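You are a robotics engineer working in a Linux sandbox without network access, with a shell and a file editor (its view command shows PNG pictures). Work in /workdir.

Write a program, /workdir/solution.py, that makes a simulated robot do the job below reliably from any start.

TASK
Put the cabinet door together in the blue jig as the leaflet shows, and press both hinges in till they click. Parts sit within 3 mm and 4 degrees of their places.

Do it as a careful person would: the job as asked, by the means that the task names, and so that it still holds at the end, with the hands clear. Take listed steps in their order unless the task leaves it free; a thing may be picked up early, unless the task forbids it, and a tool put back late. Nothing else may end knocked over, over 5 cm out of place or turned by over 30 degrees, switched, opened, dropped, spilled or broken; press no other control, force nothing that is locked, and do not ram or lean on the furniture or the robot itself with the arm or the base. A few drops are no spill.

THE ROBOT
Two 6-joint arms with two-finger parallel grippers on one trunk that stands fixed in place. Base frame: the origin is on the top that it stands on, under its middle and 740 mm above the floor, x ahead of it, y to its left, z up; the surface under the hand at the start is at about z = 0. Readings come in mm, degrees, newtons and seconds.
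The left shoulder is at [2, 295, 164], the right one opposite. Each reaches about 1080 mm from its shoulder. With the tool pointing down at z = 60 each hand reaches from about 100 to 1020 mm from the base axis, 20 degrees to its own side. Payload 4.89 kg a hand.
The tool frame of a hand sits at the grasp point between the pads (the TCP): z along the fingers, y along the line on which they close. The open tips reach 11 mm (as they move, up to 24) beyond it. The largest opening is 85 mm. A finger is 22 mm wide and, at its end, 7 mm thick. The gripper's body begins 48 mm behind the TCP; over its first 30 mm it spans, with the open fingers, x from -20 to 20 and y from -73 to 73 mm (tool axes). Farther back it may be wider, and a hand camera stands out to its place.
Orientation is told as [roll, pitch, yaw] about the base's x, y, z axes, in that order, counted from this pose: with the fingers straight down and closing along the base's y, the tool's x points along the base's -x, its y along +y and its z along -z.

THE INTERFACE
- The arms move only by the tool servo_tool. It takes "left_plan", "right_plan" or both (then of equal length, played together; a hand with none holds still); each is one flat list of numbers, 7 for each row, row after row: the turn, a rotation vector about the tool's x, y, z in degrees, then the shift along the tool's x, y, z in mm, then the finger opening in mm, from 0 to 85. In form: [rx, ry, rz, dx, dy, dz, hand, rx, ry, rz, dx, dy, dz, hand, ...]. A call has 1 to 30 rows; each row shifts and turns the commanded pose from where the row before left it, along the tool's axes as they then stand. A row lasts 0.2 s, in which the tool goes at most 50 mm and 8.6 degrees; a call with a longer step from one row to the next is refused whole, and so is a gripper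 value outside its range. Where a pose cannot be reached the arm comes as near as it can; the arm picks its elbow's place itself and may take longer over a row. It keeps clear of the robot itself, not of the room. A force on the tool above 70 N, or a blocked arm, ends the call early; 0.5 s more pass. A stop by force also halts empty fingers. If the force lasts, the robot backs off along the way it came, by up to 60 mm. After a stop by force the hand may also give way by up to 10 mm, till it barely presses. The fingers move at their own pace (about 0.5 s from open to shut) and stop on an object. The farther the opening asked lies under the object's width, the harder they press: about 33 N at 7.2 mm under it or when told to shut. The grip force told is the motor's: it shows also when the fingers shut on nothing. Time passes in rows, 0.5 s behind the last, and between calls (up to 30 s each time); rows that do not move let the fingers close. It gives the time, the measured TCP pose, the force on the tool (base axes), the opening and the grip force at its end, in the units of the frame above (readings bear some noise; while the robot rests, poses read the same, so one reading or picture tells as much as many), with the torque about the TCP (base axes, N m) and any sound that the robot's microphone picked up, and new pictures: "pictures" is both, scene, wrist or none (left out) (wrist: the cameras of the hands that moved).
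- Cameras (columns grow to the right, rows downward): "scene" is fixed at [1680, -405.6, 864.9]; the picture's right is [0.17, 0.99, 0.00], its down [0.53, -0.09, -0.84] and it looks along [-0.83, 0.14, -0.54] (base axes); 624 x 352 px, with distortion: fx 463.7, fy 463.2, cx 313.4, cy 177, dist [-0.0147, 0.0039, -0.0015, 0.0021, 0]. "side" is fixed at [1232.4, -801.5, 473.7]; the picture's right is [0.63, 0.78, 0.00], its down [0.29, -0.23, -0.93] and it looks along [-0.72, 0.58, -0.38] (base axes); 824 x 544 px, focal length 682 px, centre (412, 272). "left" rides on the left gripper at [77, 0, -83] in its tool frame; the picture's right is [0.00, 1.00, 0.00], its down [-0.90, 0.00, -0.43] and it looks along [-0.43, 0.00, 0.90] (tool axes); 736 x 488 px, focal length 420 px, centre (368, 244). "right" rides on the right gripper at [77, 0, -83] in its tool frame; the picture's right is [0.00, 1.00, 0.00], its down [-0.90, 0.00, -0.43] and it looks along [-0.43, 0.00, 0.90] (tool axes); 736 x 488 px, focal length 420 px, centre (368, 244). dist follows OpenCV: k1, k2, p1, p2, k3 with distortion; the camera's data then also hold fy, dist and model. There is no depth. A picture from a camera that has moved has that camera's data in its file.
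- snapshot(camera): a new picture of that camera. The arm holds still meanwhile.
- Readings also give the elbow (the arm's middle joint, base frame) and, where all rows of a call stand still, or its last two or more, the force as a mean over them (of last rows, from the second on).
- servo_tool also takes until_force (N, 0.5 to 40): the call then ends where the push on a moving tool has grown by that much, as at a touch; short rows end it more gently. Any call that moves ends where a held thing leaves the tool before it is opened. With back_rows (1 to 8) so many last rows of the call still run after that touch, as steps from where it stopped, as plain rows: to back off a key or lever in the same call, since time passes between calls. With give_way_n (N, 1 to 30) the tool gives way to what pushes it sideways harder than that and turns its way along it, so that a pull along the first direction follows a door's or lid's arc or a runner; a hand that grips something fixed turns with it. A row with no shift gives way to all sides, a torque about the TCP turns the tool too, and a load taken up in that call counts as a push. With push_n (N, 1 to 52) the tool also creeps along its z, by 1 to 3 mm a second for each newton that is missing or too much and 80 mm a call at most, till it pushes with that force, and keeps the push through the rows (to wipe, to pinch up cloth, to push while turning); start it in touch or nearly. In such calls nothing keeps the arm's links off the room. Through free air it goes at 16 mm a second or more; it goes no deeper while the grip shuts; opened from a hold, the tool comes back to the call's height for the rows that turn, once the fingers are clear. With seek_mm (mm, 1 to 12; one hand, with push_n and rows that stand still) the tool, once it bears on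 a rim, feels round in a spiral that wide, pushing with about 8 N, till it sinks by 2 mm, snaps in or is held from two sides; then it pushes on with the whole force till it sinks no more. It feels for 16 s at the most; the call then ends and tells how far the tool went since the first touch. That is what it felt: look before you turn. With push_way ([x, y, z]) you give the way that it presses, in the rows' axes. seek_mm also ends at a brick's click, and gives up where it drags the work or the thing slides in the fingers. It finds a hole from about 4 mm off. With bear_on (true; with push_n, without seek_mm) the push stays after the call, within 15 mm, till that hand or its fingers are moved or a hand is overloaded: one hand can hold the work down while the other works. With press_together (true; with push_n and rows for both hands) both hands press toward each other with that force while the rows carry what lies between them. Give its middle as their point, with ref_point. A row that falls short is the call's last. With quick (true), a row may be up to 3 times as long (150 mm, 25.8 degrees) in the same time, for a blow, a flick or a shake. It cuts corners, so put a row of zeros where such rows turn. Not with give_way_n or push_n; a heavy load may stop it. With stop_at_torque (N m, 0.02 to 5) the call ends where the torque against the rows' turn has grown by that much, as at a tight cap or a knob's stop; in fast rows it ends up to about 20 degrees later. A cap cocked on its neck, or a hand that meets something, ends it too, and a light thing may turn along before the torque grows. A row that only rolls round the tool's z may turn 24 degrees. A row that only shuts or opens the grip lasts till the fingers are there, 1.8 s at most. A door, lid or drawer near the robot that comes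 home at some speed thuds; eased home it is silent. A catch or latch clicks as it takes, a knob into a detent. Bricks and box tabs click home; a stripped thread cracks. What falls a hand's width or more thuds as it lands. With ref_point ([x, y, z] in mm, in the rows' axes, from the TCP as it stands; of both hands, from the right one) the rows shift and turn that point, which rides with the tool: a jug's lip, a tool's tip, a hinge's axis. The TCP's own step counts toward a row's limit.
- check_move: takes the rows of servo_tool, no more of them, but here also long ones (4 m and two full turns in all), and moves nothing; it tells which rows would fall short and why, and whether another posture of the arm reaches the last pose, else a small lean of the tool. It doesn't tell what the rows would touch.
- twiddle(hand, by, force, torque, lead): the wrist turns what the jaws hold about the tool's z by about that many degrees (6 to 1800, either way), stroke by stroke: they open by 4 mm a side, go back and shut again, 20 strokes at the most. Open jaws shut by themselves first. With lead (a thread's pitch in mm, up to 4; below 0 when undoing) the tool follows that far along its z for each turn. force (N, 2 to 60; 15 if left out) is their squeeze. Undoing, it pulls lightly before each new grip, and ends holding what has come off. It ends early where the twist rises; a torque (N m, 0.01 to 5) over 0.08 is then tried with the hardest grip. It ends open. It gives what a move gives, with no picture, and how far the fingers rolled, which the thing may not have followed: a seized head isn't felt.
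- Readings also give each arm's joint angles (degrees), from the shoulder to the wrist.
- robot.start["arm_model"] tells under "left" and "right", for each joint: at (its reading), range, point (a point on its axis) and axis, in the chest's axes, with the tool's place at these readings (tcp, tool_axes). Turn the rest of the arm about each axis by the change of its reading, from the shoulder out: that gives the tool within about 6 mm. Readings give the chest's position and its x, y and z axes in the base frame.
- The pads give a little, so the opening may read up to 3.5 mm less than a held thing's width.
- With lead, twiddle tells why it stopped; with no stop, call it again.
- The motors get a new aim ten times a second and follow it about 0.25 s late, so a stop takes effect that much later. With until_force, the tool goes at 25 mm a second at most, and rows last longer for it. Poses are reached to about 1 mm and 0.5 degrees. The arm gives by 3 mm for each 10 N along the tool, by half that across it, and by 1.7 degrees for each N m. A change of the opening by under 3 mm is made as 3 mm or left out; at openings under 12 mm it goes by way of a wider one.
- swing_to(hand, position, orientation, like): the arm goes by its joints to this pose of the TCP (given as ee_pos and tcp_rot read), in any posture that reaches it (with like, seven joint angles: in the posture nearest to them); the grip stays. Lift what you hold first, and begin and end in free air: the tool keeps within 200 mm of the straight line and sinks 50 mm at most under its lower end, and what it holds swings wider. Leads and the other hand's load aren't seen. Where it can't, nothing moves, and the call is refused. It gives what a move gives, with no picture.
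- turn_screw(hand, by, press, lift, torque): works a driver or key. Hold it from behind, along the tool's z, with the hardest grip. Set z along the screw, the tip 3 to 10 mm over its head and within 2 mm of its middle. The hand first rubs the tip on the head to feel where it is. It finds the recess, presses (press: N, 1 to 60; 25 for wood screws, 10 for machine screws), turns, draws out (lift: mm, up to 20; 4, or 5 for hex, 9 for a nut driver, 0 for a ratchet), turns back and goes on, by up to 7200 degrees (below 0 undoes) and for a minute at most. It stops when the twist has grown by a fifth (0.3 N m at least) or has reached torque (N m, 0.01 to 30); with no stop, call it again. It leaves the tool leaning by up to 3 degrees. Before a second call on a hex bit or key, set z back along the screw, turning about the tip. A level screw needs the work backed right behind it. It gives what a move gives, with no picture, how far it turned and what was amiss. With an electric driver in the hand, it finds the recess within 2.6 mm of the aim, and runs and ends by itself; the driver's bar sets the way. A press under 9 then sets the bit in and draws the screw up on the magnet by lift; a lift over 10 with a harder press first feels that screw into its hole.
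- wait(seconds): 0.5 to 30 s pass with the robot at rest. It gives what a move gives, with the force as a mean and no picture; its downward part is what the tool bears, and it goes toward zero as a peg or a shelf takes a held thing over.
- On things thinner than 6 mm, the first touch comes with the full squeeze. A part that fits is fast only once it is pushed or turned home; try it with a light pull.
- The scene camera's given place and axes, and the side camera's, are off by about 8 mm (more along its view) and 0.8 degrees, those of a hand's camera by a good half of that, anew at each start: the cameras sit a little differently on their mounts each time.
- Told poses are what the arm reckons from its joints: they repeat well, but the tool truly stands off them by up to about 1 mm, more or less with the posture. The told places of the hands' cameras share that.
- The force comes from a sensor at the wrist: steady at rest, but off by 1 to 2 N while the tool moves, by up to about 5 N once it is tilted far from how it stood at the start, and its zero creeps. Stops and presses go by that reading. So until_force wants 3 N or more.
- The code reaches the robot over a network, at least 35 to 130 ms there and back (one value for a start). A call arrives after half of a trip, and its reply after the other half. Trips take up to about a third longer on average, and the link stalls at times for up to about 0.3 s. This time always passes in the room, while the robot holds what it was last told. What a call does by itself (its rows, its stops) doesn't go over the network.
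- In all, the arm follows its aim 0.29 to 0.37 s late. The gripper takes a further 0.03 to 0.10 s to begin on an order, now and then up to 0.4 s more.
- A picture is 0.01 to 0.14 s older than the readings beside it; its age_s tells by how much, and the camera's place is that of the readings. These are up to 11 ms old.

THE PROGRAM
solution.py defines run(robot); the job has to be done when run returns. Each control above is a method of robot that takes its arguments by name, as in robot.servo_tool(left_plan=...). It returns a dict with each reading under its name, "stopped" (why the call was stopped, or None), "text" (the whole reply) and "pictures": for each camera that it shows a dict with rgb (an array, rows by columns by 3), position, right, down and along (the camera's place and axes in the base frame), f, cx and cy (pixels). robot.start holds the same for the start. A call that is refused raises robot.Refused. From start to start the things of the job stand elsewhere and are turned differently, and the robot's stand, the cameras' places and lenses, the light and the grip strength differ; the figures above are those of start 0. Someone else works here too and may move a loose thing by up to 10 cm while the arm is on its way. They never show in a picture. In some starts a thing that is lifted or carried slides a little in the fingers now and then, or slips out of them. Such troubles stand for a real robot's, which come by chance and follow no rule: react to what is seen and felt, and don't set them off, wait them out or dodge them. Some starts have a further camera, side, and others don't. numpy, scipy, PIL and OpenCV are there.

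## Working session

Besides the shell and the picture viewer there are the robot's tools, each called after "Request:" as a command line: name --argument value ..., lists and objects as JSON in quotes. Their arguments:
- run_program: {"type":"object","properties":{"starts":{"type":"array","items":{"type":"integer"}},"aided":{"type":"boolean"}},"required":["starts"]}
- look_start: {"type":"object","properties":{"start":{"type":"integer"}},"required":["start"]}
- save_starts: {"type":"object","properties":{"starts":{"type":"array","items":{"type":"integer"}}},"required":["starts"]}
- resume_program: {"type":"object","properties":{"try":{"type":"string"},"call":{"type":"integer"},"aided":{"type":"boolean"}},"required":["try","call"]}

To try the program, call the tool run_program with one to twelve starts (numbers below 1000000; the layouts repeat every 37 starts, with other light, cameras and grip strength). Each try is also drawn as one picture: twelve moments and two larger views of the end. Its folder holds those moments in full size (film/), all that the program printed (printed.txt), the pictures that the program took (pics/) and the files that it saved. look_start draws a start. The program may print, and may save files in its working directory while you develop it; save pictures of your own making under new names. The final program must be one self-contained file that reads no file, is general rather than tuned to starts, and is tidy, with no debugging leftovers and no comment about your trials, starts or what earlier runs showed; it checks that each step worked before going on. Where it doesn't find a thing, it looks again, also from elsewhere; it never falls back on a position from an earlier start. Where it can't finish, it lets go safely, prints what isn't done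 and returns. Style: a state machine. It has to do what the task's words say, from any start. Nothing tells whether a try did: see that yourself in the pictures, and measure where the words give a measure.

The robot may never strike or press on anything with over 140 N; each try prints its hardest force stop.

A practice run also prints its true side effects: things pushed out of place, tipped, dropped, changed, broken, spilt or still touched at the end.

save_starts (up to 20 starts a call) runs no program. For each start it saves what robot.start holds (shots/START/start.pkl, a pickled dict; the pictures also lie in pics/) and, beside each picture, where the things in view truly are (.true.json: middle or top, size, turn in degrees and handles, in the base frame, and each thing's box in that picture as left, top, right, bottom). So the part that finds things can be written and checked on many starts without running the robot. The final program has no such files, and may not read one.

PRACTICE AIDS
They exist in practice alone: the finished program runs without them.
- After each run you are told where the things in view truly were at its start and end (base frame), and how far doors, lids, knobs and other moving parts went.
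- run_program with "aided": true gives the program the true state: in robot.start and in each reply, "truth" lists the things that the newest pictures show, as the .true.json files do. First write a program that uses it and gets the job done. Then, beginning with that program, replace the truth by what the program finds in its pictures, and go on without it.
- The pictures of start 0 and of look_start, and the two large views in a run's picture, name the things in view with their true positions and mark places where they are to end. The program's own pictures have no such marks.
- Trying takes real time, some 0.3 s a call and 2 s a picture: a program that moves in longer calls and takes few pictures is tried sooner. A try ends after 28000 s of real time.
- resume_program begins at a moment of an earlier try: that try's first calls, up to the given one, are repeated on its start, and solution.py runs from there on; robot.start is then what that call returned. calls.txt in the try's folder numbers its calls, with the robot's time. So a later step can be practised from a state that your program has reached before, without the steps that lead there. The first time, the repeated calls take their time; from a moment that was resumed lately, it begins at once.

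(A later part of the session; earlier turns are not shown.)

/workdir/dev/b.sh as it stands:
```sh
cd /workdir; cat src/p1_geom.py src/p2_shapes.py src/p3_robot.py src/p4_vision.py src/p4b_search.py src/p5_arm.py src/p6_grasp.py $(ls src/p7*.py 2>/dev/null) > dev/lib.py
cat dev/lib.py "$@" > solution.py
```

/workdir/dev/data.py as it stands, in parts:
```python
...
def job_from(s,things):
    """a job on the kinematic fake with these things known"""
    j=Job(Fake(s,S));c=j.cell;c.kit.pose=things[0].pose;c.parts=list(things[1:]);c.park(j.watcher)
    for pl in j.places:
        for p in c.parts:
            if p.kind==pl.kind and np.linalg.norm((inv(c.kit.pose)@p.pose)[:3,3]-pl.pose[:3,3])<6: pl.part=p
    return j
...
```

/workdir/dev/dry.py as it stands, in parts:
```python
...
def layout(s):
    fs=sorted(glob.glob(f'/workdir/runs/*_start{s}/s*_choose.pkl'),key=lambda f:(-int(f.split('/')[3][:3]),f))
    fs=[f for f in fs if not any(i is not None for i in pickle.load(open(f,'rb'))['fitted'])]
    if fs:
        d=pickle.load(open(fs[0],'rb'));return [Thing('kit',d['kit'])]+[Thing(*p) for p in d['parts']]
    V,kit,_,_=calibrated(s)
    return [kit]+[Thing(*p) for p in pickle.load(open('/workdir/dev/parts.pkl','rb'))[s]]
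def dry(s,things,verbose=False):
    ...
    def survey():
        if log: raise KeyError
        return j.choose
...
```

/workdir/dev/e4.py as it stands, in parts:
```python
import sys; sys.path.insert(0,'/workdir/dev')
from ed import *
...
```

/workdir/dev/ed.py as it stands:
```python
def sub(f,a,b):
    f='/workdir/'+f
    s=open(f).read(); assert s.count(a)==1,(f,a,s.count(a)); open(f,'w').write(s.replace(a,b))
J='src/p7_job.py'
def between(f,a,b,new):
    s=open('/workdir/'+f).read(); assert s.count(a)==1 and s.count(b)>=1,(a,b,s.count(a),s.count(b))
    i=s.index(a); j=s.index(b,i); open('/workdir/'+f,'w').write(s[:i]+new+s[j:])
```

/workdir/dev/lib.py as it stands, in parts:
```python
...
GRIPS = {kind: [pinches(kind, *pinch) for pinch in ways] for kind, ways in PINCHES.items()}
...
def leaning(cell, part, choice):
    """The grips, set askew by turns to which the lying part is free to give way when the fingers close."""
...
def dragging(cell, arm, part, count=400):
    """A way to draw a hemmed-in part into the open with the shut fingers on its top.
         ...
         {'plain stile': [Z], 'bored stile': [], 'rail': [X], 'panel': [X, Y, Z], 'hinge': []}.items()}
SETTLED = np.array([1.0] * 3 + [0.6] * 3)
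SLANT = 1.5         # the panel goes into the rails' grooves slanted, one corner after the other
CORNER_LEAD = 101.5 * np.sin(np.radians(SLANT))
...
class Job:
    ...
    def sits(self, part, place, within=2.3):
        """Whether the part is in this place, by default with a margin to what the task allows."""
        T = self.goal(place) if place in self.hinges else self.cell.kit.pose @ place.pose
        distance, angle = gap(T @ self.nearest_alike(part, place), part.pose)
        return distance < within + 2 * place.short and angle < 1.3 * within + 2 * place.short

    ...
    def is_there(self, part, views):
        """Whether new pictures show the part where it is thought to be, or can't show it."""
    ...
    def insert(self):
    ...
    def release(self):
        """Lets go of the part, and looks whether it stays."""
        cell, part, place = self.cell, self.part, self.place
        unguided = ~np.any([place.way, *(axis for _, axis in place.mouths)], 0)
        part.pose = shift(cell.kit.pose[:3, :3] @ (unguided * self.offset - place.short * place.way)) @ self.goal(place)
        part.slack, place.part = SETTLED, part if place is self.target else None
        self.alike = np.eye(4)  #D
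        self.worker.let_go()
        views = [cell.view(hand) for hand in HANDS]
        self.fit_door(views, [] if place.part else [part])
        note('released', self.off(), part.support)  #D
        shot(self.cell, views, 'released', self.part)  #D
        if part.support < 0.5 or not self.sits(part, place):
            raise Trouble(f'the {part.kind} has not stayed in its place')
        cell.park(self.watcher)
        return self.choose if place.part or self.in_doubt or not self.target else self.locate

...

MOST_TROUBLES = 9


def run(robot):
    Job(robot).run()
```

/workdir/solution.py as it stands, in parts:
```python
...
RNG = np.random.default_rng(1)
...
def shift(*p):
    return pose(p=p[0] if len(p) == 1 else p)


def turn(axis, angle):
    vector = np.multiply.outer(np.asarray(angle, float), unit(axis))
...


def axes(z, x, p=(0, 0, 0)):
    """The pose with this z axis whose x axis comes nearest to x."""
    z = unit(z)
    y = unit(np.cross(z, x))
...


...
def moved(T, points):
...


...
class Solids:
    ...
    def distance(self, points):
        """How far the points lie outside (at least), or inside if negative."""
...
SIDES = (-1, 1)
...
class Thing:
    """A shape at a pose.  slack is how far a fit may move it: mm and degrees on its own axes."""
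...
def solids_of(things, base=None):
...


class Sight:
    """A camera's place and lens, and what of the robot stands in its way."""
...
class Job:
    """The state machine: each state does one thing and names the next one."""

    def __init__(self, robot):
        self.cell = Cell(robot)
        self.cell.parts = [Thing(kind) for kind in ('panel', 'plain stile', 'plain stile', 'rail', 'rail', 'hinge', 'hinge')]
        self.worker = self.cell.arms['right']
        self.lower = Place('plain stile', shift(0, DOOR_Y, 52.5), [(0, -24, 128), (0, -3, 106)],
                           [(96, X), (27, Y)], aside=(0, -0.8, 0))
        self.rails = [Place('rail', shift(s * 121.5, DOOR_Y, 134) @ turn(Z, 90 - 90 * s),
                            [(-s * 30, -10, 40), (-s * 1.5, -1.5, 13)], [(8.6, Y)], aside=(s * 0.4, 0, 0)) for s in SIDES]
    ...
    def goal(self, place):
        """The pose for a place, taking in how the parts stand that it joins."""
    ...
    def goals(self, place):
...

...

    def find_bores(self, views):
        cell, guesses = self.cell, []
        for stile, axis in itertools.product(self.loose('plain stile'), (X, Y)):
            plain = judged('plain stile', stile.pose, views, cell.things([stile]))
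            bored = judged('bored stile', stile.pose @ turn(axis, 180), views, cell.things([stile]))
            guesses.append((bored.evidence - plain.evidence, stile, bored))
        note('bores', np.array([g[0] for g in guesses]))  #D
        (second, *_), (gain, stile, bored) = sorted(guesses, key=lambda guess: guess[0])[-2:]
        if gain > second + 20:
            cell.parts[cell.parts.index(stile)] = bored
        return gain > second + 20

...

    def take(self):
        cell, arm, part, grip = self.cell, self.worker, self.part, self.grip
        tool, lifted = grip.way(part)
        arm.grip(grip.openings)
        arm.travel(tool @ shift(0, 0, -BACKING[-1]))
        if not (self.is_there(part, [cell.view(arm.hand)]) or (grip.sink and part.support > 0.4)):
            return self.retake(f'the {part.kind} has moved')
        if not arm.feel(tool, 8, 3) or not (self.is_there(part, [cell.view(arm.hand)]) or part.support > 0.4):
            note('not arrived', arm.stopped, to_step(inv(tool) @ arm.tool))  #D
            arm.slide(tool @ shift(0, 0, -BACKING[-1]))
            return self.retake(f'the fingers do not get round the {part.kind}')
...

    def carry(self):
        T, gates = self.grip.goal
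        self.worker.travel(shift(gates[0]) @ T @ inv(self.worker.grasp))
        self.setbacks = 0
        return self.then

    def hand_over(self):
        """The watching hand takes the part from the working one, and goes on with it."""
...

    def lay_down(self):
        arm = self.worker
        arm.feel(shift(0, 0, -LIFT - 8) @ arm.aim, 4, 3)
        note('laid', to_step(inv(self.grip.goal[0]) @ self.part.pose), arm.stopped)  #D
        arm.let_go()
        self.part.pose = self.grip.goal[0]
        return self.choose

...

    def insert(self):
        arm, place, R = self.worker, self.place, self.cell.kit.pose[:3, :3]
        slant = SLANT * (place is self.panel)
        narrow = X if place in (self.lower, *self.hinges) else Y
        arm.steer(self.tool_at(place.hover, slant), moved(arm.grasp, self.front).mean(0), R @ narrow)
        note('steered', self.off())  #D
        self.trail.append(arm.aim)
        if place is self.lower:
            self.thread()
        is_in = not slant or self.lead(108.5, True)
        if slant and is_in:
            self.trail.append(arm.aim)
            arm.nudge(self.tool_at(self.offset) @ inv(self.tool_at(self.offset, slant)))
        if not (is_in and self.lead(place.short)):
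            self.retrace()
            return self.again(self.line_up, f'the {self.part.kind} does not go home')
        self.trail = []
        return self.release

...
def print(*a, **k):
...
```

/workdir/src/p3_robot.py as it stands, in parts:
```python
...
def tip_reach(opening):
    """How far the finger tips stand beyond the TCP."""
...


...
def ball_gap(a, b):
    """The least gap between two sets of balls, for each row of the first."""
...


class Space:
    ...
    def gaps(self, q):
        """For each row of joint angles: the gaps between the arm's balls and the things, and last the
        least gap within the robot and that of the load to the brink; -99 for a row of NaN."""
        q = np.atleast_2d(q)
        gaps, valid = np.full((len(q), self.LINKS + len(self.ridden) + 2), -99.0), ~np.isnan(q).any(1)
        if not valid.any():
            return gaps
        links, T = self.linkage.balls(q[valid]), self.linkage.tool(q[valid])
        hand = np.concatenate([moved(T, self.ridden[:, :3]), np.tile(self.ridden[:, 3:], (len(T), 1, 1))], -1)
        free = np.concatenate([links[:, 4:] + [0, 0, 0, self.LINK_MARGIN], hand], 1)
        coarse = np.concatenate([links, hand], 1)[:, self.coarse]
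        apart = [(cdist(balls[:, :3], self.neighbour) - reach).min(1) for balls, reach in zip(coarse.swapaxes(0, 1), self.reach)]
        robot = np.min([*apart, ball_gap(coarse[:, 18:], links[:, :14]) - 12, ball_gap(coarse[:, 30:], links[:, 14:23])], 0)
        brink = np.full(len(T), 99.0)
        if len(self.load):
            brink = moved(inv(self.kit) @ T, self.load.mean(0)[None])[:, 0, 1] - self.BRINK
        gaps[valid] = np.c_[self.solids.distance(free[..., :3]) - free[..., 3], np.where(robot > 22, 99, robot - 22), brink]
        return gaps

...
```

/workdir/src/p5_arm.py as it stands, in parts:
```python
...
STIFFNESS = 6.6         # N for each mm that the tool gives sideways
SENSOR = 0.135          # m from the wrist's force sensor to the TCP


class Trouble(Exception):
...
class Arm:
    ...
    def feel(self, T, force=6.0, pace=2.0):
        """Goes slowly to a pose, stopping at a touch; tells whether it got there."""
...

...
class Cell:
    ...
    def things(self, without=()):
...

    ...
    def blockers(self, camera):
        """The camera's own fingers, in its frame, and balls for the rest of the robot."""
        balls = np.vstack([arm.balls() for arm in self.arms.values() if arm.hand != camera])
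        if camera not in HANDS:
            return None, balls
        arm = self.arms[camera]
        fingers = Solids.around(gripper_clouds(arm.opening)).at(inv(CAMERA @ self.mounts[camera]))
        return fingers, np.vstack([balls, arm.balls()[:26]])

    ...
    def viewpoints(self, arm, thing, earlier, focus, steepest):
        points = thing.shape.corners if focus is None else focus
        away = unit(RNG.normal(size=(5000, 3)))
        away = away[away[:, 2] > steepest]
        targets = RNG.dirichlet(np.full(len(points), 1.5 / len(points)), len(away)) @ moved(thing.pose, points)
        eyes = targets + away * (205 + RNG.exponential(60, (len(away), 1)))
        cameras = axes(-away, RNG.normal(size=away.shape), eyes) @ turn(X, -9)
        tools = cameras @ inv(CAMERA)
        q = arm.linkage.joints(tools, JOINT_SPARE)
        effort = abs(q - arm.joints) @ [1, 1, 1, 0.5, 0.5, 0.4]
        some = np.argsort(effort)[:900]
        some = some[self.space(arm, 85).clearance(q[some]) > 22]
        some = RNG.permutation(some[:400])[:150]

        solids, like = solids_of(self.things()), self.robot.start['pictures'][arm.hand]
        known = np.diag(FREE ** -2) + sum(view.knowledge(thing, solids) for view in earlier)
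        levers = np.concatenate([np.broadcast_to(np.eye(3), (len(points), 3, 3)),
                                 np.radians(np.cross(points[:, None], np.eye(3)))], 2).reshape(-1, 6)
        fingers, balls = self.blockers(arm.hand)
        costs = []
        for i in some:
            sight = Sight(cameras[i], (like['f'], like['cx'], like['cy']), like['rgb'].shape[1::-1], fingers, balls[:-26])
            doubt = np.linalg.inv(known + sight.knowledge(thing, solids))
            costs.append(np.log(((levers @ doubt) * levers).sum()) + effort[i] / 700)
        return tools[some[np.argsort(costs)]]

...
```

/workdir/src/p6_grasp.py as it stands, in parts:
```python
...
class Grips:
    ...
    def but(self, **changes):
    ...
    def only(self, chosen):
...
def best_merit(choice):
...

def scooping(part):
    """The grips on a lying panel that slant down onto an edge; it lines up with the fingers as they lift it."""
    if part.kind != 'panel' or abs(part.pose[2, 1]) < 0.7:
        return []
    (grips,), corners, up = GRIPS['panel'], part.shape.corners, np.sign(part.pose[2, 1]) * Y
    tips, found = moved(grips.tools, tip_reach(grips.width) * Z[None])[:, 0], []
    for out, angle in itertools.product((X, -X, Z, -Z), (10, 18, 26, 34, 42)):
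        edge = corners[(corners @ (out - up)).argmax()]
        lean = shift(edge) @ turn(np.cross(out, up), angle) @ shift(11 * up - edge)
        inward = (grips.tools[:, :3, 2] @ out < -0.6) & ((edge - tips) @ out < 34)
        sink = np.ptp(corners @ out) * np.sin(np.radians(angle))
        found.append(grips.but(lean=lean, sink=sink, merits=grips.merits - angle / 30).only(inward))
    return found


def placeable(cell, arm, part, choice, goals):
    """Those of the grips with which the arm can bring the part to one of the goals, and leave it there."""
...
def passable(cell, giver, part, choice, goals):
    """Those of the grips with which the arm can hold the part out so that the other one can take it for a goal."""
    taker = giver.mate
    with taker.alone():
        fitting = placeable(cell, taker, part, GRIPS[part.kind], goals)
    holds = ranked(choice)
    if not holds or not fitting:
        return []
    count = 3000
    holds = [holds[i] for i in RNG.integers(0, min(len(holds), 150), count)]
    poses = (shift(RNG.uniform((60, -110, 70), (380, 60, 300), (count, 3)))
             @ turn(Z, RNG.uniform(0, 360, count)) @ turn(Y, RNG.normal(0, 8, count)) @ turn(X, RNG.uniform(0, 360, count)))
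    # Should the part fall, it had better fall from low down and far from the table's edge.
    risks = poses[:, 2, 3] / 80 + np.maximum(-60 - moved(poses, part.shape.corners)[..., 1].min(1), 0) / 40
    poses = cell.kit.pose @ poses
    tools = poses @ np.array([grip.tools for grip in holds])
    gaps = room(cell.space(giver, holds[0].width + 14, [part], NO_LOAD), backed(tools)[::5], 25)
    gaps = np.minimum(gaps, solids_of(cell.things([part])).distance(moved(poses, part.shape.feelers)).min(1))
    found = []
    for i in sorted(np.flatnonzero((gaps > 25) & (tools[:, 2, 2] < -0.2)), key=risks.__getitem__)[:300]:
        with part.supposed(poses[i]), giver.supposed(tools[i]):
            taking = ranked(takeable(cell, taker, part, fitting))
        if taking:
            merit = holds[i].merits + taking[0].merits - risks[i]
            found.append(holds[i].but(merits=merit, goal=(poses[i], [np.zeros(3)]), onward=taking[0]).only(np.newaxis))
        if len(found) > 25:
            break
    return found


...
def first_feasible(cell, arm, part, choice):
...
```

```bash
cd /workdir && cat > /tmp/e3.py <<'E'
import sys; sys.path.insert(0,'/workdir/dev')
from ed import *
sub(J,'''        if part.support < 0.5 or not self.sits(part, place):''','''        if not (self.sits(part, place) and (part.support > 0.5 or self.is_there(part, views))):''')
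sub(J,'''MOST_TROUBLES = 9


def run''','''def run''')
sub(J,'''SETTLED = np.array([1.0] * 3 + [0.6] * 3)
''','''SETTLED = np.array([1.0] * 3 + [0.6] * 3)       # the slack of a part whose pose is known
MOST_TROUBLES = 12
''')
E
python /tmp/e3.py
cat > dev/final.sh <<'E'
cd /workdir; sh dev/b.sh; grep -v '#D$' dev/lib.py > solution.py
E
sh dev/final.sh; python -m py_compile solution.py && wc solution.py; grep -n "note(\|shot(\|tell(\|dump(\|CALLS" solution.py; awk 'length>120{print FILENAME":"FNR": "length}' solution.py | wc -l;  awk 'length>120{print FNR": "length": "$0}' solution.py
python - <<'E'
import ast,re,collections
s=open('/workdir/solution.py').read()
t=ast.parse(s)
names=collections.Counter(re.findall(r'[A-Za-z_]\w*',s))
defs=set()
for n in ast.walk(t):
    if isinstance(n,(ast.FunctionDef,ast.ClassDef)): defs.add(n.name)
    if isinstance(n,ast.Name) and isinstance(n.ctx,ast.Store): defs.add(n.id)
    if isinstance(n,ast.Attribute) and isinstance(n.ctx,ast.Store): defs.add(n.attr)
    if isinstance(n,ast.arg): defs.add(n.arg)
    if isinstance(n,ast.alias): defs.add(n.asname or n.name)
print('once:',[d for d in defs if names[d]<2])
for f in ast.walk(t):
    if isinstance(f,ast.FunctionDef):
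        st={n.id for n in ast.walk(f) if isinstance(n,ast.Name) and isinstance(n.ctx,ast.Store)}|{a.arg for a in f.args.args}
        ld={n.id for n in ast.walk(f) if isinstance(n,ast.Name) and isinstance(n.ctx,ast.Load)}
        u=st-ld-{'_','self'}
        if u: print(f.name,u)
E
```

```text
  2255  14107 113857 solution.py
1213:        picture = picture or self.robot.snapshot(camera=camera)['pictures'][camera]
15
416: 129:         apart = [(cdist(balls[:, :3], self.neighbour) - reach).min(1) for balls, reach in zip(coarse.swapaxes(0, 1), self.reach)]
417: 124:         robot = np.min([*apart, ball_gap(coarse[:, 18:], links[:, :14]) - 12, ball_gap(coarse[:, 30:], links[:, 14:23])], 0)
421: 124:         gaps[valid] = np.c_[self.solids.distance(free[..., :3]) - free[..., 3], np.where(robot > 22, 99, robot - 22), brink]
1264: 122:             sight = Sight(cameras[i], (like['f'], like['cx'], like['cy']), like['rgb'].shape[1::-1], fingers, balls[:-26])
1392: 123:     turns = shift(np.outer((shape.corners @ upward).min() - (moved(turns, shape.corners) @ upward).min(1), upward)) @ turns
1394: 123:     return [grips.but(lean=lean).only(grips.spares > grips.width * np.linalg.norm(np.cross(upward, lean[:3, :3] @ upward)))
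1467: 124:              @ turn(Z, RNG.uniform(0, 360, count)) @ turn(Y, RNG.normal(0, 8, count)) @ turn(X, RNG.uniform(0, 360, count)))
1502: 123:     gaps = np.array([others.distance(skin[::3] + 3 * Z + share * pulls[:, None]).min(1) for share in np.linspace(0, 1, 6)])
1523: 122:         tools.append(seat @ axes(along, np.cross(Z, along), (x, s * y, -8)) @ shift(0, 0, -tip_reach(21)) @ turn(Z, roll))
1579: 125:         self.cell.parts = [Thing(kind) for kind in ('panel', 'plain stile', 'plain stile', 'rail', 'rail', 'hinge', 'hinge')]
1584: 122:                             [(-s * 30, -10, 40), (-s * 1.5, -1.5, 13)], [(8.6, Y)], aside=(s * 0.4, 0, 0)) for s in SIDES]
1736: 124:             sights = [((x, RNG.uniform(-150, 150), 0), RNG.normal(0, 70, 3) * (1, 1, 0)) for x in np.linspace(450, -450, 6)]
1962: 123:                 merits[i] = [best_merit(placeable(cell, self.worker, part, taking, self.goals(place))) for place in places]
2024: 122:         """Settles on the best thing to do with one of these grips, and on the hand for it; tells whether there is any."""
2031: 124:                     self.grip = takings[arm] and first_feasible(cell, arm, part, able(cell, arm, part, takings[arm], goals))
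once: ['__add__']
```

```bash
cd /workdir && cat > /tmp/e4.py <<'E'
import sys; sys.path.insert(0,'/workdir/dev')
from ed import *
R='src/p3_robot.py'; G='src/p6_grasp.py'; A='src/p5_arm.py'
between(R,'''        apart = [(cdist(balls[:, :3], self.neighbour)''','''        brink = np.full(len(T), 99.0)''','''        apart = [(cdist(balls[:, :3], self.neighbour) - reach).min(1)
                 for balls, reach in zip(coarse.swapaxes(0, 1), self.reach)]
        folded = [ball_gap(coarse[:, 18:], links[:, :14]) - 12, ball_gap(coarse[:, 30:], links[:, 14:23])]
        robot = np.min(apart + folded, 0) - 22
''')
sub(R,'''np.where(robot > 22, 99, robot - 22), brink]''','''np.where(robot > 0, 99, robot), brink]''')
sub(A,'''        fingers, balls = self.blockers(arm.hand)
        costs = []
        for i in some:
            sight = Sight(cameras[i], (like['f'], like['cx'], like['cy']), like['rgb'].shape[1::-1], fingers, balls[:-26])
''','''        fingers, balls = self.blockers(arm.hand)
        lens, size, costs = (like['f'], like['cx'], like['cy']), like['rgb'].shape[1::-1], []
        for i in some:
            sight = Sight(cameras[i], lens, size, fingers, balls[:-BEHIND_WRIST])
''')
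sub(A,'''arm.balls()[:26]])''','''arm.balls()[:BEHIND_WRIST]])''')
sub(A,'''SENSOR = 0.135          # m from the wrist's force sensor to the TCP
''','''SENSOR = 0.135          # m from the wrist's force sensor to the TCP
BEHIND_WRIST = 26       # so many of an arm's balls can get into its own camera's view
''')
between(G,'''    turns = shift(np.outer((shape.corners @ upward).min()''','''

def scooping(part):''','''    sunk = (shape.corners @ upward).min() - (moved(turns, shape.corners) @ upward).min(1)
    turns = shift(np.outer(sunk, upward)) @ turns
    gaps = solids_of(cell.things([part])).distance(moved(shift(0, 0, 3) @ part.pose @ turns, shape.skin)).min(1)
    tilts = np.linalg.norm(np.cross(upward, turns[:, :3, :3] @ upward), axis=1)
    return [grips.but(lean=lean).only(grips.spares > grips.width * tilt)
            for lean, tilt in zip(turns[gaps > 0], tilts[gaps > 0]) for grips in choice]
''')
sub(G,'''    poses = (shift(RNG.uniform((60, -110, 70), (380, 60, 300), (count, 3)))
             @ turn(Z, RNG.uniform(0, 360, count)) @ turn(Y, RNG.normal(0, 8, count)) @ turn(X, RNG.uniform(0, 360, count)))
''','''    poses = (shift(RNG.uniform((60, -110, 70), (380, 60, 300), (count, 3))) @ turn(Z, RNG.uniform(0, 360, count))
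             @ turn(Y, RNG.normal(0, 8, count)) @ turn(X, RNG.uniform(0, 360, count)))
''')
sub(G,'''    gaps = np.array([others.distance(skin[::3] + 3 * Z + share * pulls[:, None]).min(1) for share in np.linspace(0, 1, 6)])
''','''    gaps = np.array([others.distance(skin[::3] + 3 * Z + share * pulls[:, None]).min(1)
                     for share in np.linspace(0, 1, 6)])
''')
sub(G,'''        tools.append(seat @ axes(along, np.cross(Z, along), (x, s * y, -8)) @ shift(0, 0, -tip_reach(21)) @ turn(Z, roll))
''','''        tips = seat @ axes(along, np.cross(Z, along), (x, s * y, -8))
        tools.append(tips @ shift(0, 0, -tip_reach(21)) @ turn(Z, roll))
''')
sub(J,'''        self.cell.parts = [Thing(kind) for kind in ('panel', 'plain stile', 'plain stile', 'rail', 'rail', 'hinge', 'hinge')]
''','''        # Both stiles count as plain till the bores are seen.
        self.cell.parts = [Thing(kind) for kind in ['panel'] + 2 * ['plain stile'] + 2 * ['rail'] + 2 * ['hinge']]
''')
sub(J,'''[(8.6, Y)], aside=(s * 0.4, 0, 0)) for s in SIDES]''','''[(8.6, Y)], aside=(s * 0.4, 0, 0))
                      for s in SIDES]''')
sub(J,'''            sights = [((x, RNG.uniform(-150, 150), 0), RNG.normal(0, 70, 3) * (1, 1, 0)) for x in np.linspace(450, -450, 6)]
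''','''            sights = [((x, RNG.uniform(-150, 150), 0), RNG.normal(0, 70, 3) * (1, 1, 0))
                      for x in np.linspace(450, -450, 6)]
''')
sub(J,'''                merits[i] = [best_merit(placeable(cell, self.worker, part, taking, self.goals(place))) for place in places]
''','''                for k, place in enumerate(places):
                    merits[i, k] = best_merit(placeable(cell, self.worker, part, taking, self.goals(place)))
''')
sub(J,'''"""Settles on the best thing to do with one of these grips, and on the hand for it; tells whether there is any."""''','''"""Settles on the best thing to do with one of these grips, and on the hand; tells whether there is any."""''')
sub(J,'''                    self.grip = takings[arm] and first_feasible(cell, arm, part, able(cell, arm, part, takings[arm], goals))
''','''                    suited = able(cell, arm, part, takings[arm], goals) if takings[arm] else []
                    self.grip = first_feasible(cell, arm, part, suited)
''')
sub(J,'''    """The state machine: each state does one thing and names the next one."""
''','''    """The state machine: each state does one thing, checks it, and names the next state.

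    survey - choose - locate - plan - take - carry - line_up - insert - release - choose, part by part;
    press follows each hinge, and check (with centre) comes last.  A part that can't go in as it lies
    takes a way round by drag, lay_down or hand_over.  Any Trouble leads to recover and a new survey.
    """
''')
sub(J,'''    def take(self):
''','''    def take(self):
        """Grips the part, if it is still there, and lifts it clear."""
''')
sub(J,'''    def carry(self):
''','''    def carry(self):
        """Carries the part to the first gate of its goal."""
''')
sub(J,'''    def lay_down(self):
''','''    def lay_down(self):
        """Lowers the part till it touches the board, and lets go."""
''')
sub(J,'''    def insert(self):
''','''    def insert(self):
        """Leads the part home by feel."""
''')
sub(J,'''    def find_bores(self, views):
''','''    def find_bores(self, views):
        """Settles which stile is the bored one and how it lies; tells whether the pictures show that."""
''')
E
python /tmp/e4.py; sh dev/final.sh; python -m py_compile solution.py; awk 'length>120{print FNR": "length": "$0}' solution.py; sh dev/b.sh dev/dbg.py; cd dev;  (OMP_NUM_THREADS=1 python dry.py 61 23 25 26 > /tmp/d1.txt 2>&1 & OMP_NUM_THREADS=1 python dry.py 8 13 82 54 > /tmp/d2.txt 2>&1; wait); cat /tmp/d1.txt /tmp/d2.txt; cat t22.py | head -30
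```

```text
61 37s cpu, 720s robot plain stile:r:line_up:3.7 rail:r:line_up:3.7 rail:r:line_up:3.2 panel:r:line_up:4.3 bored stile:r:line_up:4.9 hinge:r:line_up:2.6 hinge:r:line_up:1.4
23 42s cpu, 777s robot plain stile:r:line_up:4.3 rail:r:line_up:3.8 rail:r:line_up:2.5 panel:r:line_up:4.3 bored stile:r:line_up:4.9 hinge:r:line_up:2.2 hinge:r:lay_down:7.2 hinge:r:line_up:2.3
25 38s cpu, 781s robot plain stile:r:line_up:4.3 rail:r:line_up:3.8 rail:r:line_up:2.5 panel:r:line_up:4.3 bored stile:r:line_up:4.9 hinge:r:line_up:2.1 hinge:r:lay_down:6.1 hinge:r:line_up:2.0
26 45s cpu, 774s robot plain stile:r:line_up:4.3 rail:r:line_up:3.4 rail:r:line_up:2.5 panel:r:line_up:4.3 bored stile:r:line_up:4.9 hinge:r:line_up:1.2 hinge:l:hand_over:1.4
8 52s cpu, 840s robot plain stile:r:hand_over:2.5 rail:r:line_up:3.3 rail:r:line_up:2.5 panel:r:line_up:4.3 bored stile:r:line_up:4.7 hinge:r:line_up:2.1 hinge:l:lay_down:7.3 hinge:l:line_up:2.8
13 46s cpu, 721s robot rail:r:lay_down:10.0 plain stile:r:line_up:4.3 rail:r:line_up:3.9 rail:r:line_up:3.2 panel:r:line_up:4.3 bored stile:r:line_up:4.9 hinge:r:line_up:2.9 hinge:r:line_up:2.1
82 54s cpu, 822s robot plain stile:r:hand_over:2.3 rail:r:line_up:3.3 rail:r:line_up:2.5 panel:r:line_up:4.3 bored stile:r:line_up:4.7 hinge:r:line_up:2.1 hinge:l:lay_down:7.9 hinge:l:line_up:2.8
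54 45s cpu, 848s robot plain stile:r:line_up:4.3 rail:r:line_up:3.5 rail:l:line_up:1.7 rail:r:line_up:4.2 panel:r:line_up:4.3 bored stile:r:line_up:4.9 hinge:r:line_up:1.6 hinge:l:line_up:2.6
from data import *
S.CALLS=[0]
import sys
for run in ['028_start9','029_start0','029_start1','029_start6','029_start8','029_start11','029_start13','029_start16']:
    seen=[]
    for f in sorted(glob.glob(f'/workdir/runs/{run}/s*_plan.pkl')):
        d=pickle.load(open(f,'rb'));k,T=d['parts'][d['part']]
        if k!='panel' or abs(T[2,1])<0.7 or any(gap(T,U)[0]<6 for U in seen): continue
        seen.append(T)
        j=job_at(run,int(os.path.basename(f)[1:4]),'plan');c=j.cell;p=j.part
        j.target=j.panel
        print(run,os.path.basename(f),to_step(inv(c.kit.pose)@p.pose).round(0))
        t=time.time()
        try: print('   ->',j.plan().__name__,j.grip and j.grip.sink,round(time.time()-t,1))
        except Trouble as e: print(e)
```

```bash
cd /workdir/dev && cat > t29.py <<'E'
from data import *
import dry, importlib.util
S.CALLS=[0]
j=job_from(13,dry.layout(13));c=j.cell
for p in c.parts:
    if p.kind=='panel': continue
    L=leaning(c,p,GRIPS[p.kind]); print(p.kind,len(L),sum(len(g.tools) for g in L), dragging(c,j.worker,p) is not None)
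E
OMP_NUM_THREADS=1 python t29.py; cd ..; sh dev/b.sh dev/dbg.py
```

```text
plain stile 6 2036 True
bored stile 10 3308 True
rail 2 1020 True
rail 10 8288 True
hinge 0 0 True
hinge 8 1084 True
```

Request:
run_program --starts '[98,90,74,75,78,79,80,81,83,84,87,97]'

```text
start 98: the program ran to its end; ended at 1113 s after 477 calls; force stops 0; side effects: none; picture: runs/032_start98/film.png
truly, at the start (base frame, mm): plain stile middle [527.0, -132.0, 41.0], turned 135.0 degrees; tenoned rail middle [781.0, -355.0, 36.0], turned -173.0 degrees; tenoned rail middle [880.0, -381.0, 18.0], turned 88.0 degrees; door panel middle [226.0, -7.0, 74.0], turned 135.0 degrees; bored stile middle [551.0, -99.0, 41.0], turned -45.0 degrees; press-in hinge middle [206.0, -115.0, 23.0], turned -19.0 degrees; press-in hinge middle [204.0, 133.0, 15.0], turned 4.0 degrees; door leaflet middle [505.0, -633.0, 133.0], turned 140.0 degrees; door jig middle [414.0, -237.0, 119.0], turned 135.0 degrees; door kit board middle [463.0, -187.0, 17.0], turned 135.0 degrees; carton leaflet middle [226.0, -687.0, 133.0], turned -45.0 degrees
truly, at the end (base frame, mm): plain stile middle [435.0, -215.0, 53.0], turned -45.0 degrees; tenoned rail middle [349.0, -129.0, 134.0], turned -45.0 degrees; tenoned rail middle [521.0, -302.0, 134.0], turned 135.0 degrees; door panel middle [436.0, -217.0, 132.0], turned 135.0 degrees; bored stile middle [436.0, -216.0, 215.0], turned -45.0 degrees; press-in hinge middle [385.0, -147.0, 244.0], turned -45.0 degrees; press-in hinge middle [505.0, -267.0, 244.0], turned -45.0 degrees; door leaflet middle [505.0, -633.0, 133.0], turned 140.0 degrees; door jig middle [414.0, -237.0, 119.0], turned 135.0 degrees; carton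 leaflet middle [226.0, -687.0, 133.0], turned -45.0 degrees

start 90: the program ran to its end; ended at 1696 s after 706 calls; force stops 0; side effects: none; picture: runs/032_start90/film.png
truly, at the start (base frame, mm): plain stile middle [540.0, -182.0, 41.0], turned 135.0 degrees; tenoned rail middle [610.0, -329.0, 73.0], turned 133.0 degrees; tenoned rail middle [741.0, -345.0, 36.0], turned -36.0 degrees; door panel middle [262.0, -42.0, 74.0], turned 135.0 degrees; bored stile middle [587.0, -134.0, 41.0], turned -45.0 degrees; press-in hinge middle [394.0, 5.0, 29.0], turned -45.0 degrees; press-in hinge middle [200.0, -63.0, 24.0], turned -134.0 degrees; door leaflet middle [550.0, -674.0, 133.0], turned 131.0 degrees; door jig middle [449.0, -272.0, 119.0], turned 135.0 degrees; door kit board middle [499.0, -223.0, 17.0], turned 135.0 degrees
truly, at the end (base frame, mm): plain stile middle [471.0, -251.0, 53.0], turned 135.0 degrees; tenoned rail middle [556.0, -337.0, 134.0], turned 135.0 degrees; tenoned rail middle [385.0, -165.0, 134.0], turned -45.0 degrees; door panel middle [471.0, -251.0, 132.0], turned -45.0 degrees; bored stile middle [471.0, -250.0, 215.0], turned -45.0 degrees; press-in hinge middle [420.0, -181.0, 244.0], turned -45.0 degrees; press-in hinge middle [540.0, -302.0, 244.0], turned -45.0 degrees; door jig middle [449.0, -272.0, 119.0], turned 135.0 degrees; door leaflet middle [550.0, -674.0, 133.0], turned 131.0 degrees
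carry: the hinge slipped in the right hand
carry: the hinge slipped in the right hand

start 74: the program ran to its end; ended at 1589 s after 658 calls; force stops 0; side effects: none; picture: runs/032_start74/film.png
truly, at the start (base frame, mm): plain stile middle [540.0, -182.0, 41.0], turned 135.0 degrees; tenoned rail middle [618.0, -426.0, 28.0], turned 172.0 degrees; tenoned rail middle [741.0, -455.0, 22.0], turned 85.0 degrees; door panel middle [262.0, -42.0, 74.0], turned 135.0 degrees; bored stile middle [587.0, -134.0, 41.0], turned -45.0 degrees; press-in hinge middle [394.0, 5.0, 29.0], turned -45.0 degrees; press-in hinge middle [342.0, 140.0, 22.0], turned 100.0 degrees; door leaflet middle [472.0, -601.0, 133.0], turned 131.0 degrees; door jig middle [449.0, -272.0, 119.0], turned 135.0 degrees
truly, at the end (base frame, mm): plain stile middle [471.0, -251.0, 53.0], turned -45.0 degrees; tenoned rail middle [384.0, -164.0, 134.0], turned -45.0 degrees; tenoned rail middle [556.0, -337.0, 134.0], turned 135.0 degrees; door panel middle [470.0, -251.0, 132.0], turned -45.0 degrees; bored stile middle [471.0, -251.0, 215.0], turned -45.0 degrees; press-in hinge middle [421.0, -182.0, 244.0], turned -45.0 degrees; press-in hinge middle [540.0, -302.0, 244.0], turned -45.0 degrees; door leaflet middle [472.0, -601.0, 133.0], turned 131.0 degrees; door jig middle [449.0, -272.0, 119.0], turned 135.0 degrees
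carry: the hinge slipped in the right hand
carry: the hinge slipped in the left hand

start 75: the program ran to its end; ended at 1227 s after 533 calls; force stops 0; side effects: none; picture: runs/032_start75/film.png
truly, at the start (base frame, mm): plain stile middle [575.0, -146.0, 41.0], turned 135.0 degrees; tenoned rail middle [781.0, -418.0, 22.0], turned 23.0 degrees; tenoned rail middle [670.0, -366.0, 22.0], turned 139.0 degrees; door panel middle [297.0, -7.0, 74.0], turned 135.0 degrees; bored stile middle [622.0, -99.0, 41.0], turned -45.0 degrees; press-in hinge middle [404.0, 7.0, 29.0], turned 120.0 degrees; press-in hinge middle [421.0, 148.0, 22.0], turned -53.0 degrees; door jig middle [484.0, -237.0, 119.0], turned 135.0 degrees; door leaflet middle [514.0, -565.0, 133.0], turned 129.0 degrees; door kit board middle [534.0, -187.0, 17.0], turned 135.0 degrees
truly, at the end (base frame, mm): plain stile middle [506.0, -215.0, 53.0], turned 135.0 degrees; tenoned rail middle [421.0, -130.0, 134.0], turned -45.0 degrees; tenoned rail middle [592.0, -302.0, 134.0], turned 135.0 degrees; door panel middle [507.0, -217.0, 132.0], turned -45.0 degrees; bored stile middle [506.0, -216.0, 215.0], turned -45.0 degrees; press-in hinge middle [576.0, -267.0, 244.0], turned -45.0 degrees; press-in hinge middle [456.0, -146.0, 244.0], turned -45.0 degrees; door leaflet middle [514.0, -565.0, 133.0], turned 129.0 degrees; door jig middle [484.0, -237.0, 119.0], turned 135.0 degrees; carton leaflet middle [296.0, -687.0, 133.0], turned -45.0 degrees

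start 78: the program ran to its end; ended at 1236 s after 515 calls; force stops 0; side effects: none; picture: runs/032_start78/film.png
truly, at the start (base frame, mm): plain stile middle [575.0, -146.0, 41.0], turned 135.0 degrees; tenoned rail middle [713.0, -444.0, 28.0], turned -96.0 degrees; tenoned rail middle [698.0, -350.0, 22.0], turned -22.0 degrees; door panel middle [297.0, -7.0, 74.0], turned 135.0 degrees; bored stile middle [622.0, -99.0, 41.0], turned -45.0 degrees; press-in hinge middle [429.0, 40.0, 29.0], turned -45.0 degrees; press-in hinge middle [221.0, -65.0, 24.0], turned 41.0 degrees; door leaflet middle [527.0, -591.0, 133.0], turned 140.0 degrees; door jig middle [484.0, -237.0, 119.0], turned 135.0 degrees; carton leaflet middle [296.0, -687.0, 133.0], turned -45.0 degrees; door kit board middle [534.0, -187.0, 17.0], turned 135.0 degrees
truly, at the end (base frame, mm): plain stile middle [506.0, -216.0, 53.0], turned -45.0 degrees; tenoned rail middle [591.0, -302.0, 134.0], turned 135.0 degrees; tenoned rail middle [420.0, -130.0, 134.0], turned -45.0 degrees; door panel middle [506.0, -216.0, 132.0], turned -45.0 degrees; bored stile middle [505.0, -215.0, 215.0], turned -45.0 degrees; press-in hinge middle [454.0, -146.0, 244.0], turned -45.0 degrees; press-in hinge middle [574.0, -266.0, 244.0], turned -45.0 degrees; door leaflet middle [527.0, -591.0, 133.0], turned 140.0 degrees; door jig middle [484.0, -237.0, 119.0], turned 135.0 degrees; carton leaflet middle [296.0, -687.0, 133.0], turned -45.0 degrees

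start 79: the program ran to its end; ended at 1225 s after 546 calls; force stops 0; side effects: none; picture: runs/032_start79/film.png
truly, at the start (base frame, mm): plain stile middle [653.0, -235.0, 41.0], turned 136.0 degrees; tenoned rail middle [783.0, -405.0, 22.0], turned -145.0 degrees; tenoned rail middle [794.0, -209.0, 19.0], turned 36.0 degrees; door panel middle [297.0, -7.0, 74.0], turned 135.0 degrees; bored stile middle [622.0, -99.0, 41.0], turned -45.0 degrees; press-in hinge middle [429.0, 40.0, 29.0], turned -45.0 degrees; press-in hinge middle [357.0, 159.0, 27.0], turned 38.0 degrees; door jig middle [484.0, -237.0, 119.0], turned 135.0 degrees; door leaflet middle [550.0, -610.0, 133.0], turned 134.0 degrees; door kit board middle [534.0, -187.0, 17.0], turned 135.0 degrees
truly, at the end (base frame, mm): plain stile middle [505.0, -216.0, 53.0], turned 135.0 degrees; tenoned rail middle [592.0, -302.0, 134.0], turned 135.0 degrees; tenoned rail middle [420.0, -130.0, 134.0], turned -45.0 degrees; door panel middle [507.0, -217.0, 132.0], turned -45.0 degrees; bored stile middle [506.0, -216.0, 215.0], turned -45.0 degrees; press-in hinge middle [455.0, -146.0, 244.0], turned -45.0 degrees; press-in hinge middle [575.0, -267.0, 244.0], turned -45.0 degrees; door leaflet middle [550.0, -610.0, 133.0], turned 134.0 degrees; door jig middle [484.0, -237.0, 119.0], turned 135.0 degrees; carton leaflet middle [296.0, -687.0, 133.0], turned -45.0 degrees

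start 80: the program ran to its end; ended at 1158 s after 518 calls; force stops 0; side effects: none; picture: runs/032_start80/film.png
truly, at the start (base frame, mm): plain stile middle [575.0, -217.0, 41.0], turned 135.0 degrees; tenoned rail middle [870.0, -497.0, 22.0], turned 104.0 degrees; tenoned rail middle [701.0, -429.0, 22.0], turned -121.0 degrees; door panel middle [297.0, -78.0, 74.0], turned 135.0 degrees; bored stile middle [622.0, -170.0, 41.0], turned -45.0 degrees; press-in hinge middle [429.0, -30.0, 29.0], turned -45.0 degrees; press-in hinge middle [411.0, 87.0, 22.0], turned -44.0 degrees; door jig middle [484.0, -307.0, 119.0], turned 135.0 degrees; door leaflet middle [500.0, -611.0, 133.0], turned 133.0 degrees; door kit board middle [534.0, -258.0, 17.0], turned 135.0 degrees
truly, at the end (base frame, mm): plain stile middle [506.0, -286.0, 53.0], turned 135.0 degrees; tenoned rail middle [420.0, -200.0, 134.0], turned -45.0 degrees; tenoned rail middle [592.0, -372.0, 134.0], turned 135.0 degrees; door panel middle [506.0, -287.0, 132.0], turned -45.0 degrees; bored stile middle [506.0, -286.0, 215.0], turned -45.0 degrees; press-in hinge middle [575.0, -337.0, 244.0], turned -45.0 degrees; press-in hinge middle [455.0, -217.0, 244.0], turned -45.0 degrees; door leaflet middle [500.0, -611.0, 133.0], turned 133.0 degrees; door jig middle [485.0, -307.0, 119.0], turned 135.0 degrees

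start 81: the program ran to its end; ended at 1764 s after 715 calls; force stops 0; side effects: none; picture: runs/032_start81/film.png
truly, at the start (base frame, mm): plain stile middle [610.0, -181.0, 41.0], turned 135.0 degrees; tenoned rail middle [764.0, -451.0, 22.0], turned -80.0 degrees; tenoned rail middle [936.0, -410.0, 22.0], turned -29.0 degrees; door panel middle [332.0, -42.0, 74.0], turned 135.0 degrees; bored stile middle [657.0, -134.0, 41.0], turned -45.0 degrees; press-in hinge middle [524.0, 18.0, 27.0], turned -57.0 degrees; press-in hinge middle [307.0, 95.0, 21.0], turned -75.0 degrees; door leaflet middle [522.0, -581.0, 133.0], turned 139.0 degrees; door jig middle [520.0, -272.0, 119.0], turned 135.0 degrees; door kit board middle [569.0, -223.0, 17.0], turned 135.0 degrees; carton leaflet middle [332.0, -722.0, 133.0], turned -45.0 degrees
truly, at the end (base frame, mm): plain stile middle [541.0, -251.0, 53.0], turned 135.0 degrees; tenoned rail middle [627.0, -337.0, 134.0], turned 135.0 degrees; tenoned rail middle [455.0, -165.0, 134.0], turned -45.0 degrees; door panel middle [542.0, -252.0, 132.0], turned -45.0 degrees; bored stile middle [542.0, -252.0, 215.0], turned -45.0 degrees; press-in hinge middle [491.0, -182.0, 244.0], turned -45.0 degrees; press-in hinge middle [611.0, -303.0, 244.0], turned -45.0 degrees; door leaflet middle [522.0, -581.0, 133.0], turned 139.0 degrees; door jig middle [520.0, -272.0, 119.0], turned 135.0 degrees; carton leaflet middle [332.0, -722.0, 133.0], turned -45.0 degrees
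take: the hinge has moved

start 83: the program ran to its end; ended at 1095 s after 504 calls; force stops 0; side effects: none; picture: runs/032_start83/film.png
truly, at the start (base frame, mm): plain stile middle [575.0, -146.0, 41.0], turned 135.0 degrees; tenoned rail middle [902.0, -414.0, 20.0], turned 169.0 degrees; tenoned rail middle [724.0, -388.0, 22.0], turned -103.0 degrees; door panel middle [297.0, -7.0, 74.0], turned 135.0 degrees; bored stile middle [622.0, -99.0, 41.0], turned -45.0 degrees; press-in hinge middle [429.0, 40.0, 29.0], turned -45.0 degrees; press-in hinge middle [395.0, 167.0, 27.0], turned 31.0 degrees; door leaflet middle [505.0, -557.0, 133.0], turned 138.0 degrees; door jig middle [484.0, -237.0, 119.0], turned 135.0 degrees; door kit board middle [534.0, -187.0, 17.0], turned 135.0 degrees; carton leaflet middle [296.0, -687.0, 133.0], turned -45.0 degrees
truly, at the end (base frame, mm): plain stile middle [506.0, -216.0, 53.0], turned 135.0 degrees; tenoned rail middle [421.0, -130.0, 134.0], turned -45.0 degrees; tenoned rail middle [592.0, -301.0, 134.0], turned 135.0 degrees; door panel middle [507.0, -216.0, 132.0], turned -45.0 degrees; bored stile middle [507.0, -216.0, 215.0], turned -45.0 degrees; press-in hinge middle [456.0, -147.0, 244.0], turned -45.0 degrees; press-in hinge middle [576.0, -267.0, 244.0], turned -45.0 degrees; door leaflet middle [505.0, -557.0, 133.0], turned 138.0 degrees; door jig middle [484.0, -237.0, 119.0], turned 135.0 degrees; carton leaflet middle [296.0, -687.0, 133.0], turned -45.0 degrees

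start 84: the program ran to its end; ended at 1119 s after 516 calls; force stops 0; side effects: none; picture: runs/032_start84/film.png
truly, at the start (base frame, mm): plain stile middle [641.0, -324.0, 41.0], turned -42.0 degrees; tenoned rail middle [730.0, -249.0, 22.0], turned -136.0 degrees; tenoned rail middle [842.0, -380.0, 22.0], turned -180.0 degrees; door panel middle [226.0, -7.0, 74.0], turned 135.0 degrees; bored stile middle [551.0, -99.0, 41.0], turned -45.0 degrees; press-in hinge middle [358.0, 40.0, 29.0], turned -45.0 degrees; press-in hinge middle [322.0, 203.0, 12.0], turned -131.0 degrees; door leaflet middle [501.0, -647.0, 133.0], turned 137.0 degrees; door jig middle [414.0, -237.0, 119.0], turned 135.0 degrees; carton leaflet middle [226.0, -687.0, 133.0], turned -45.0 degrees; door kit board middle [463.0, -187.0, 17.0], turned 135.0 degrees
truly, at the end (base frame, mm): plain stile middle [435.0, -216.0, 53.0], turned 135.0 degrees; tenoned rail middle [350.0, -131.0, 134.0], turned -45.0 degrees; tenoned rail middle [521.0, -301.0, 134.0], turned 135.0 degrees; door panel middle [436.0, -216.0, 132.0], turned 135.0 degrees; bored stile middle [435.0, -216.0, 215.0], turned -45.0 degrees; press-in hinge middle [385.0, -147.0, 244.0], turned -45.0 degrees; press-in hinge middle [505.0, -267.0, 244.0], turned -45.0 degrees; door leaflet middle [501.0, -647.0, 133.0], turned 137.0 degrees; door jig middle [414.0, -237.0, 119.0], turned 135.0 degrees; carton leaflet middle [226.0, -687.0, 133.0], turned -45.0 degrees

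start 87: the program ran to its end; ended at 1151 s after 507 calls; force stops 0; side effects: none; picture: runs/032_start87/film.png
truly, at the start (base frame, mm): plain stile middle [498.0, -129.0, 41.0], turned -47.0 degrees; tenoned rail middle [540.0, -263.0, 50.0], turned -45.0 degrees; tenoned rail middle [794.0, -433.0, 25.0], turned 67.0 degrees; door panel middle [226.0, -7.0, 74.0], turned 135.0 degrees; bored stile middle [551.0, -99.0, 41.0], turned -45.0 degrees; press-in hinge middle [358.0, 40.0, 29.0], turned -45.0 degrees; press-in hinge middle [253.0, 115.0, 29.0], turned 14.0 degrees; door leaflet middle [487.0, -609.0, 133.0], turned 136.0 degrees; door jig middle [414.0, -237.0, 119.0], turned 135.0 degrees; door kit board middle [463.0, -187.0, 17.0], turned 135.0 degrees
truly, at the end (base frame, mm): plain stile middle [435.0, -216.0, 53.0], turned 135.0 degrees; tenoned rail middle [349.0, -129.0, 134.0], turned -45.0 degrees; tenoned rail middle [521.0, -301.0, 134.0], turned 135.0 degrees; door panel middle [435.0, -215.0, 132.0], turned -45.0 degrees; bored stile middle [436.0, -216.0, 215.0], turned -45.0 degrees; press-in hinge middle [505.0, -267.0, 244.0], turned -45.0 degrees; press-in hinge middle [385.0, -146.0, 244.0], turned -45.0 degrees; door leaflet middle [487.0, -609.0, 133.0], turned 136.0 degrees; door jig middle [414.0, -237.0, 119.0], turned 135.0 degrees; carton leaflet middle [226.0, -687.0, 133.0], turned -45.0 degrees

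start 97: the program ran to its end; ended at 1531 s after 677 calls; force stops 0; side effects: none; picture: runs/032_start97/film.png
truly, at the start (base frame, mm): plain stile middle [575.0, -146.0, 41.0], turned 135.0 degrees; tenoned rail middle [746.0, -278.0, 38.0], turned -34.0 degrees; tenoned rail middle [685.0, -351.0, 24.0], turned -69.0 degrees; door panel middle [297.0, -7.0, 74.0], turned 135.0 degrees; bored stile middle [622.0, -99.0, 41.0], turned -45.0 degrees; press-in hinge middle [429.0, 40.0, 29.0], turned -45.0 degrees; press-in hinge middle [331.0, 157.0, 27.0], turned 44.0 degrees; door leaflet middle [534.0, -572.0, 133.0], turned 133.0 degrees; door jig middle [484.0, -237.0, 119.0], turned 135.0 degrees; door kit board middle [534.0, -187.0, 17.0], turned 135.0 degrees
truly, at the end (base frame, mm): plain stile middle [506.0, -216.0, 53.0], turned 135.0 degrees; tenoned rail middle [420.0, -129.0, 134.0], turned -45.0 degrees; tenoned rail middle [592.0, -301.0, 134.0], turned 135.0 degrees; door panel middle [506.0, -216.0, 132.0], turned -45.0 degrees; bored stile middle [506.0, -215.0, 215.0], turned -45.0 degrees; press-in hinge middle [455.0, -145.0, 244.0], turned -45.0 degrees; press-in hinge middle [575.0, -266.0, 244.0], turned -45.0 degrees; door leaflet middle [534.0, -572.0, 133.0], turned 133.0 degrees; door jig middle [484.0, -237.0, 119.0], turned 135.0 degrees; carton leaflet middle [296.0, -687.0, 133.0], turned -45.0 degrees
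line_up: the rail meets something on its way
```

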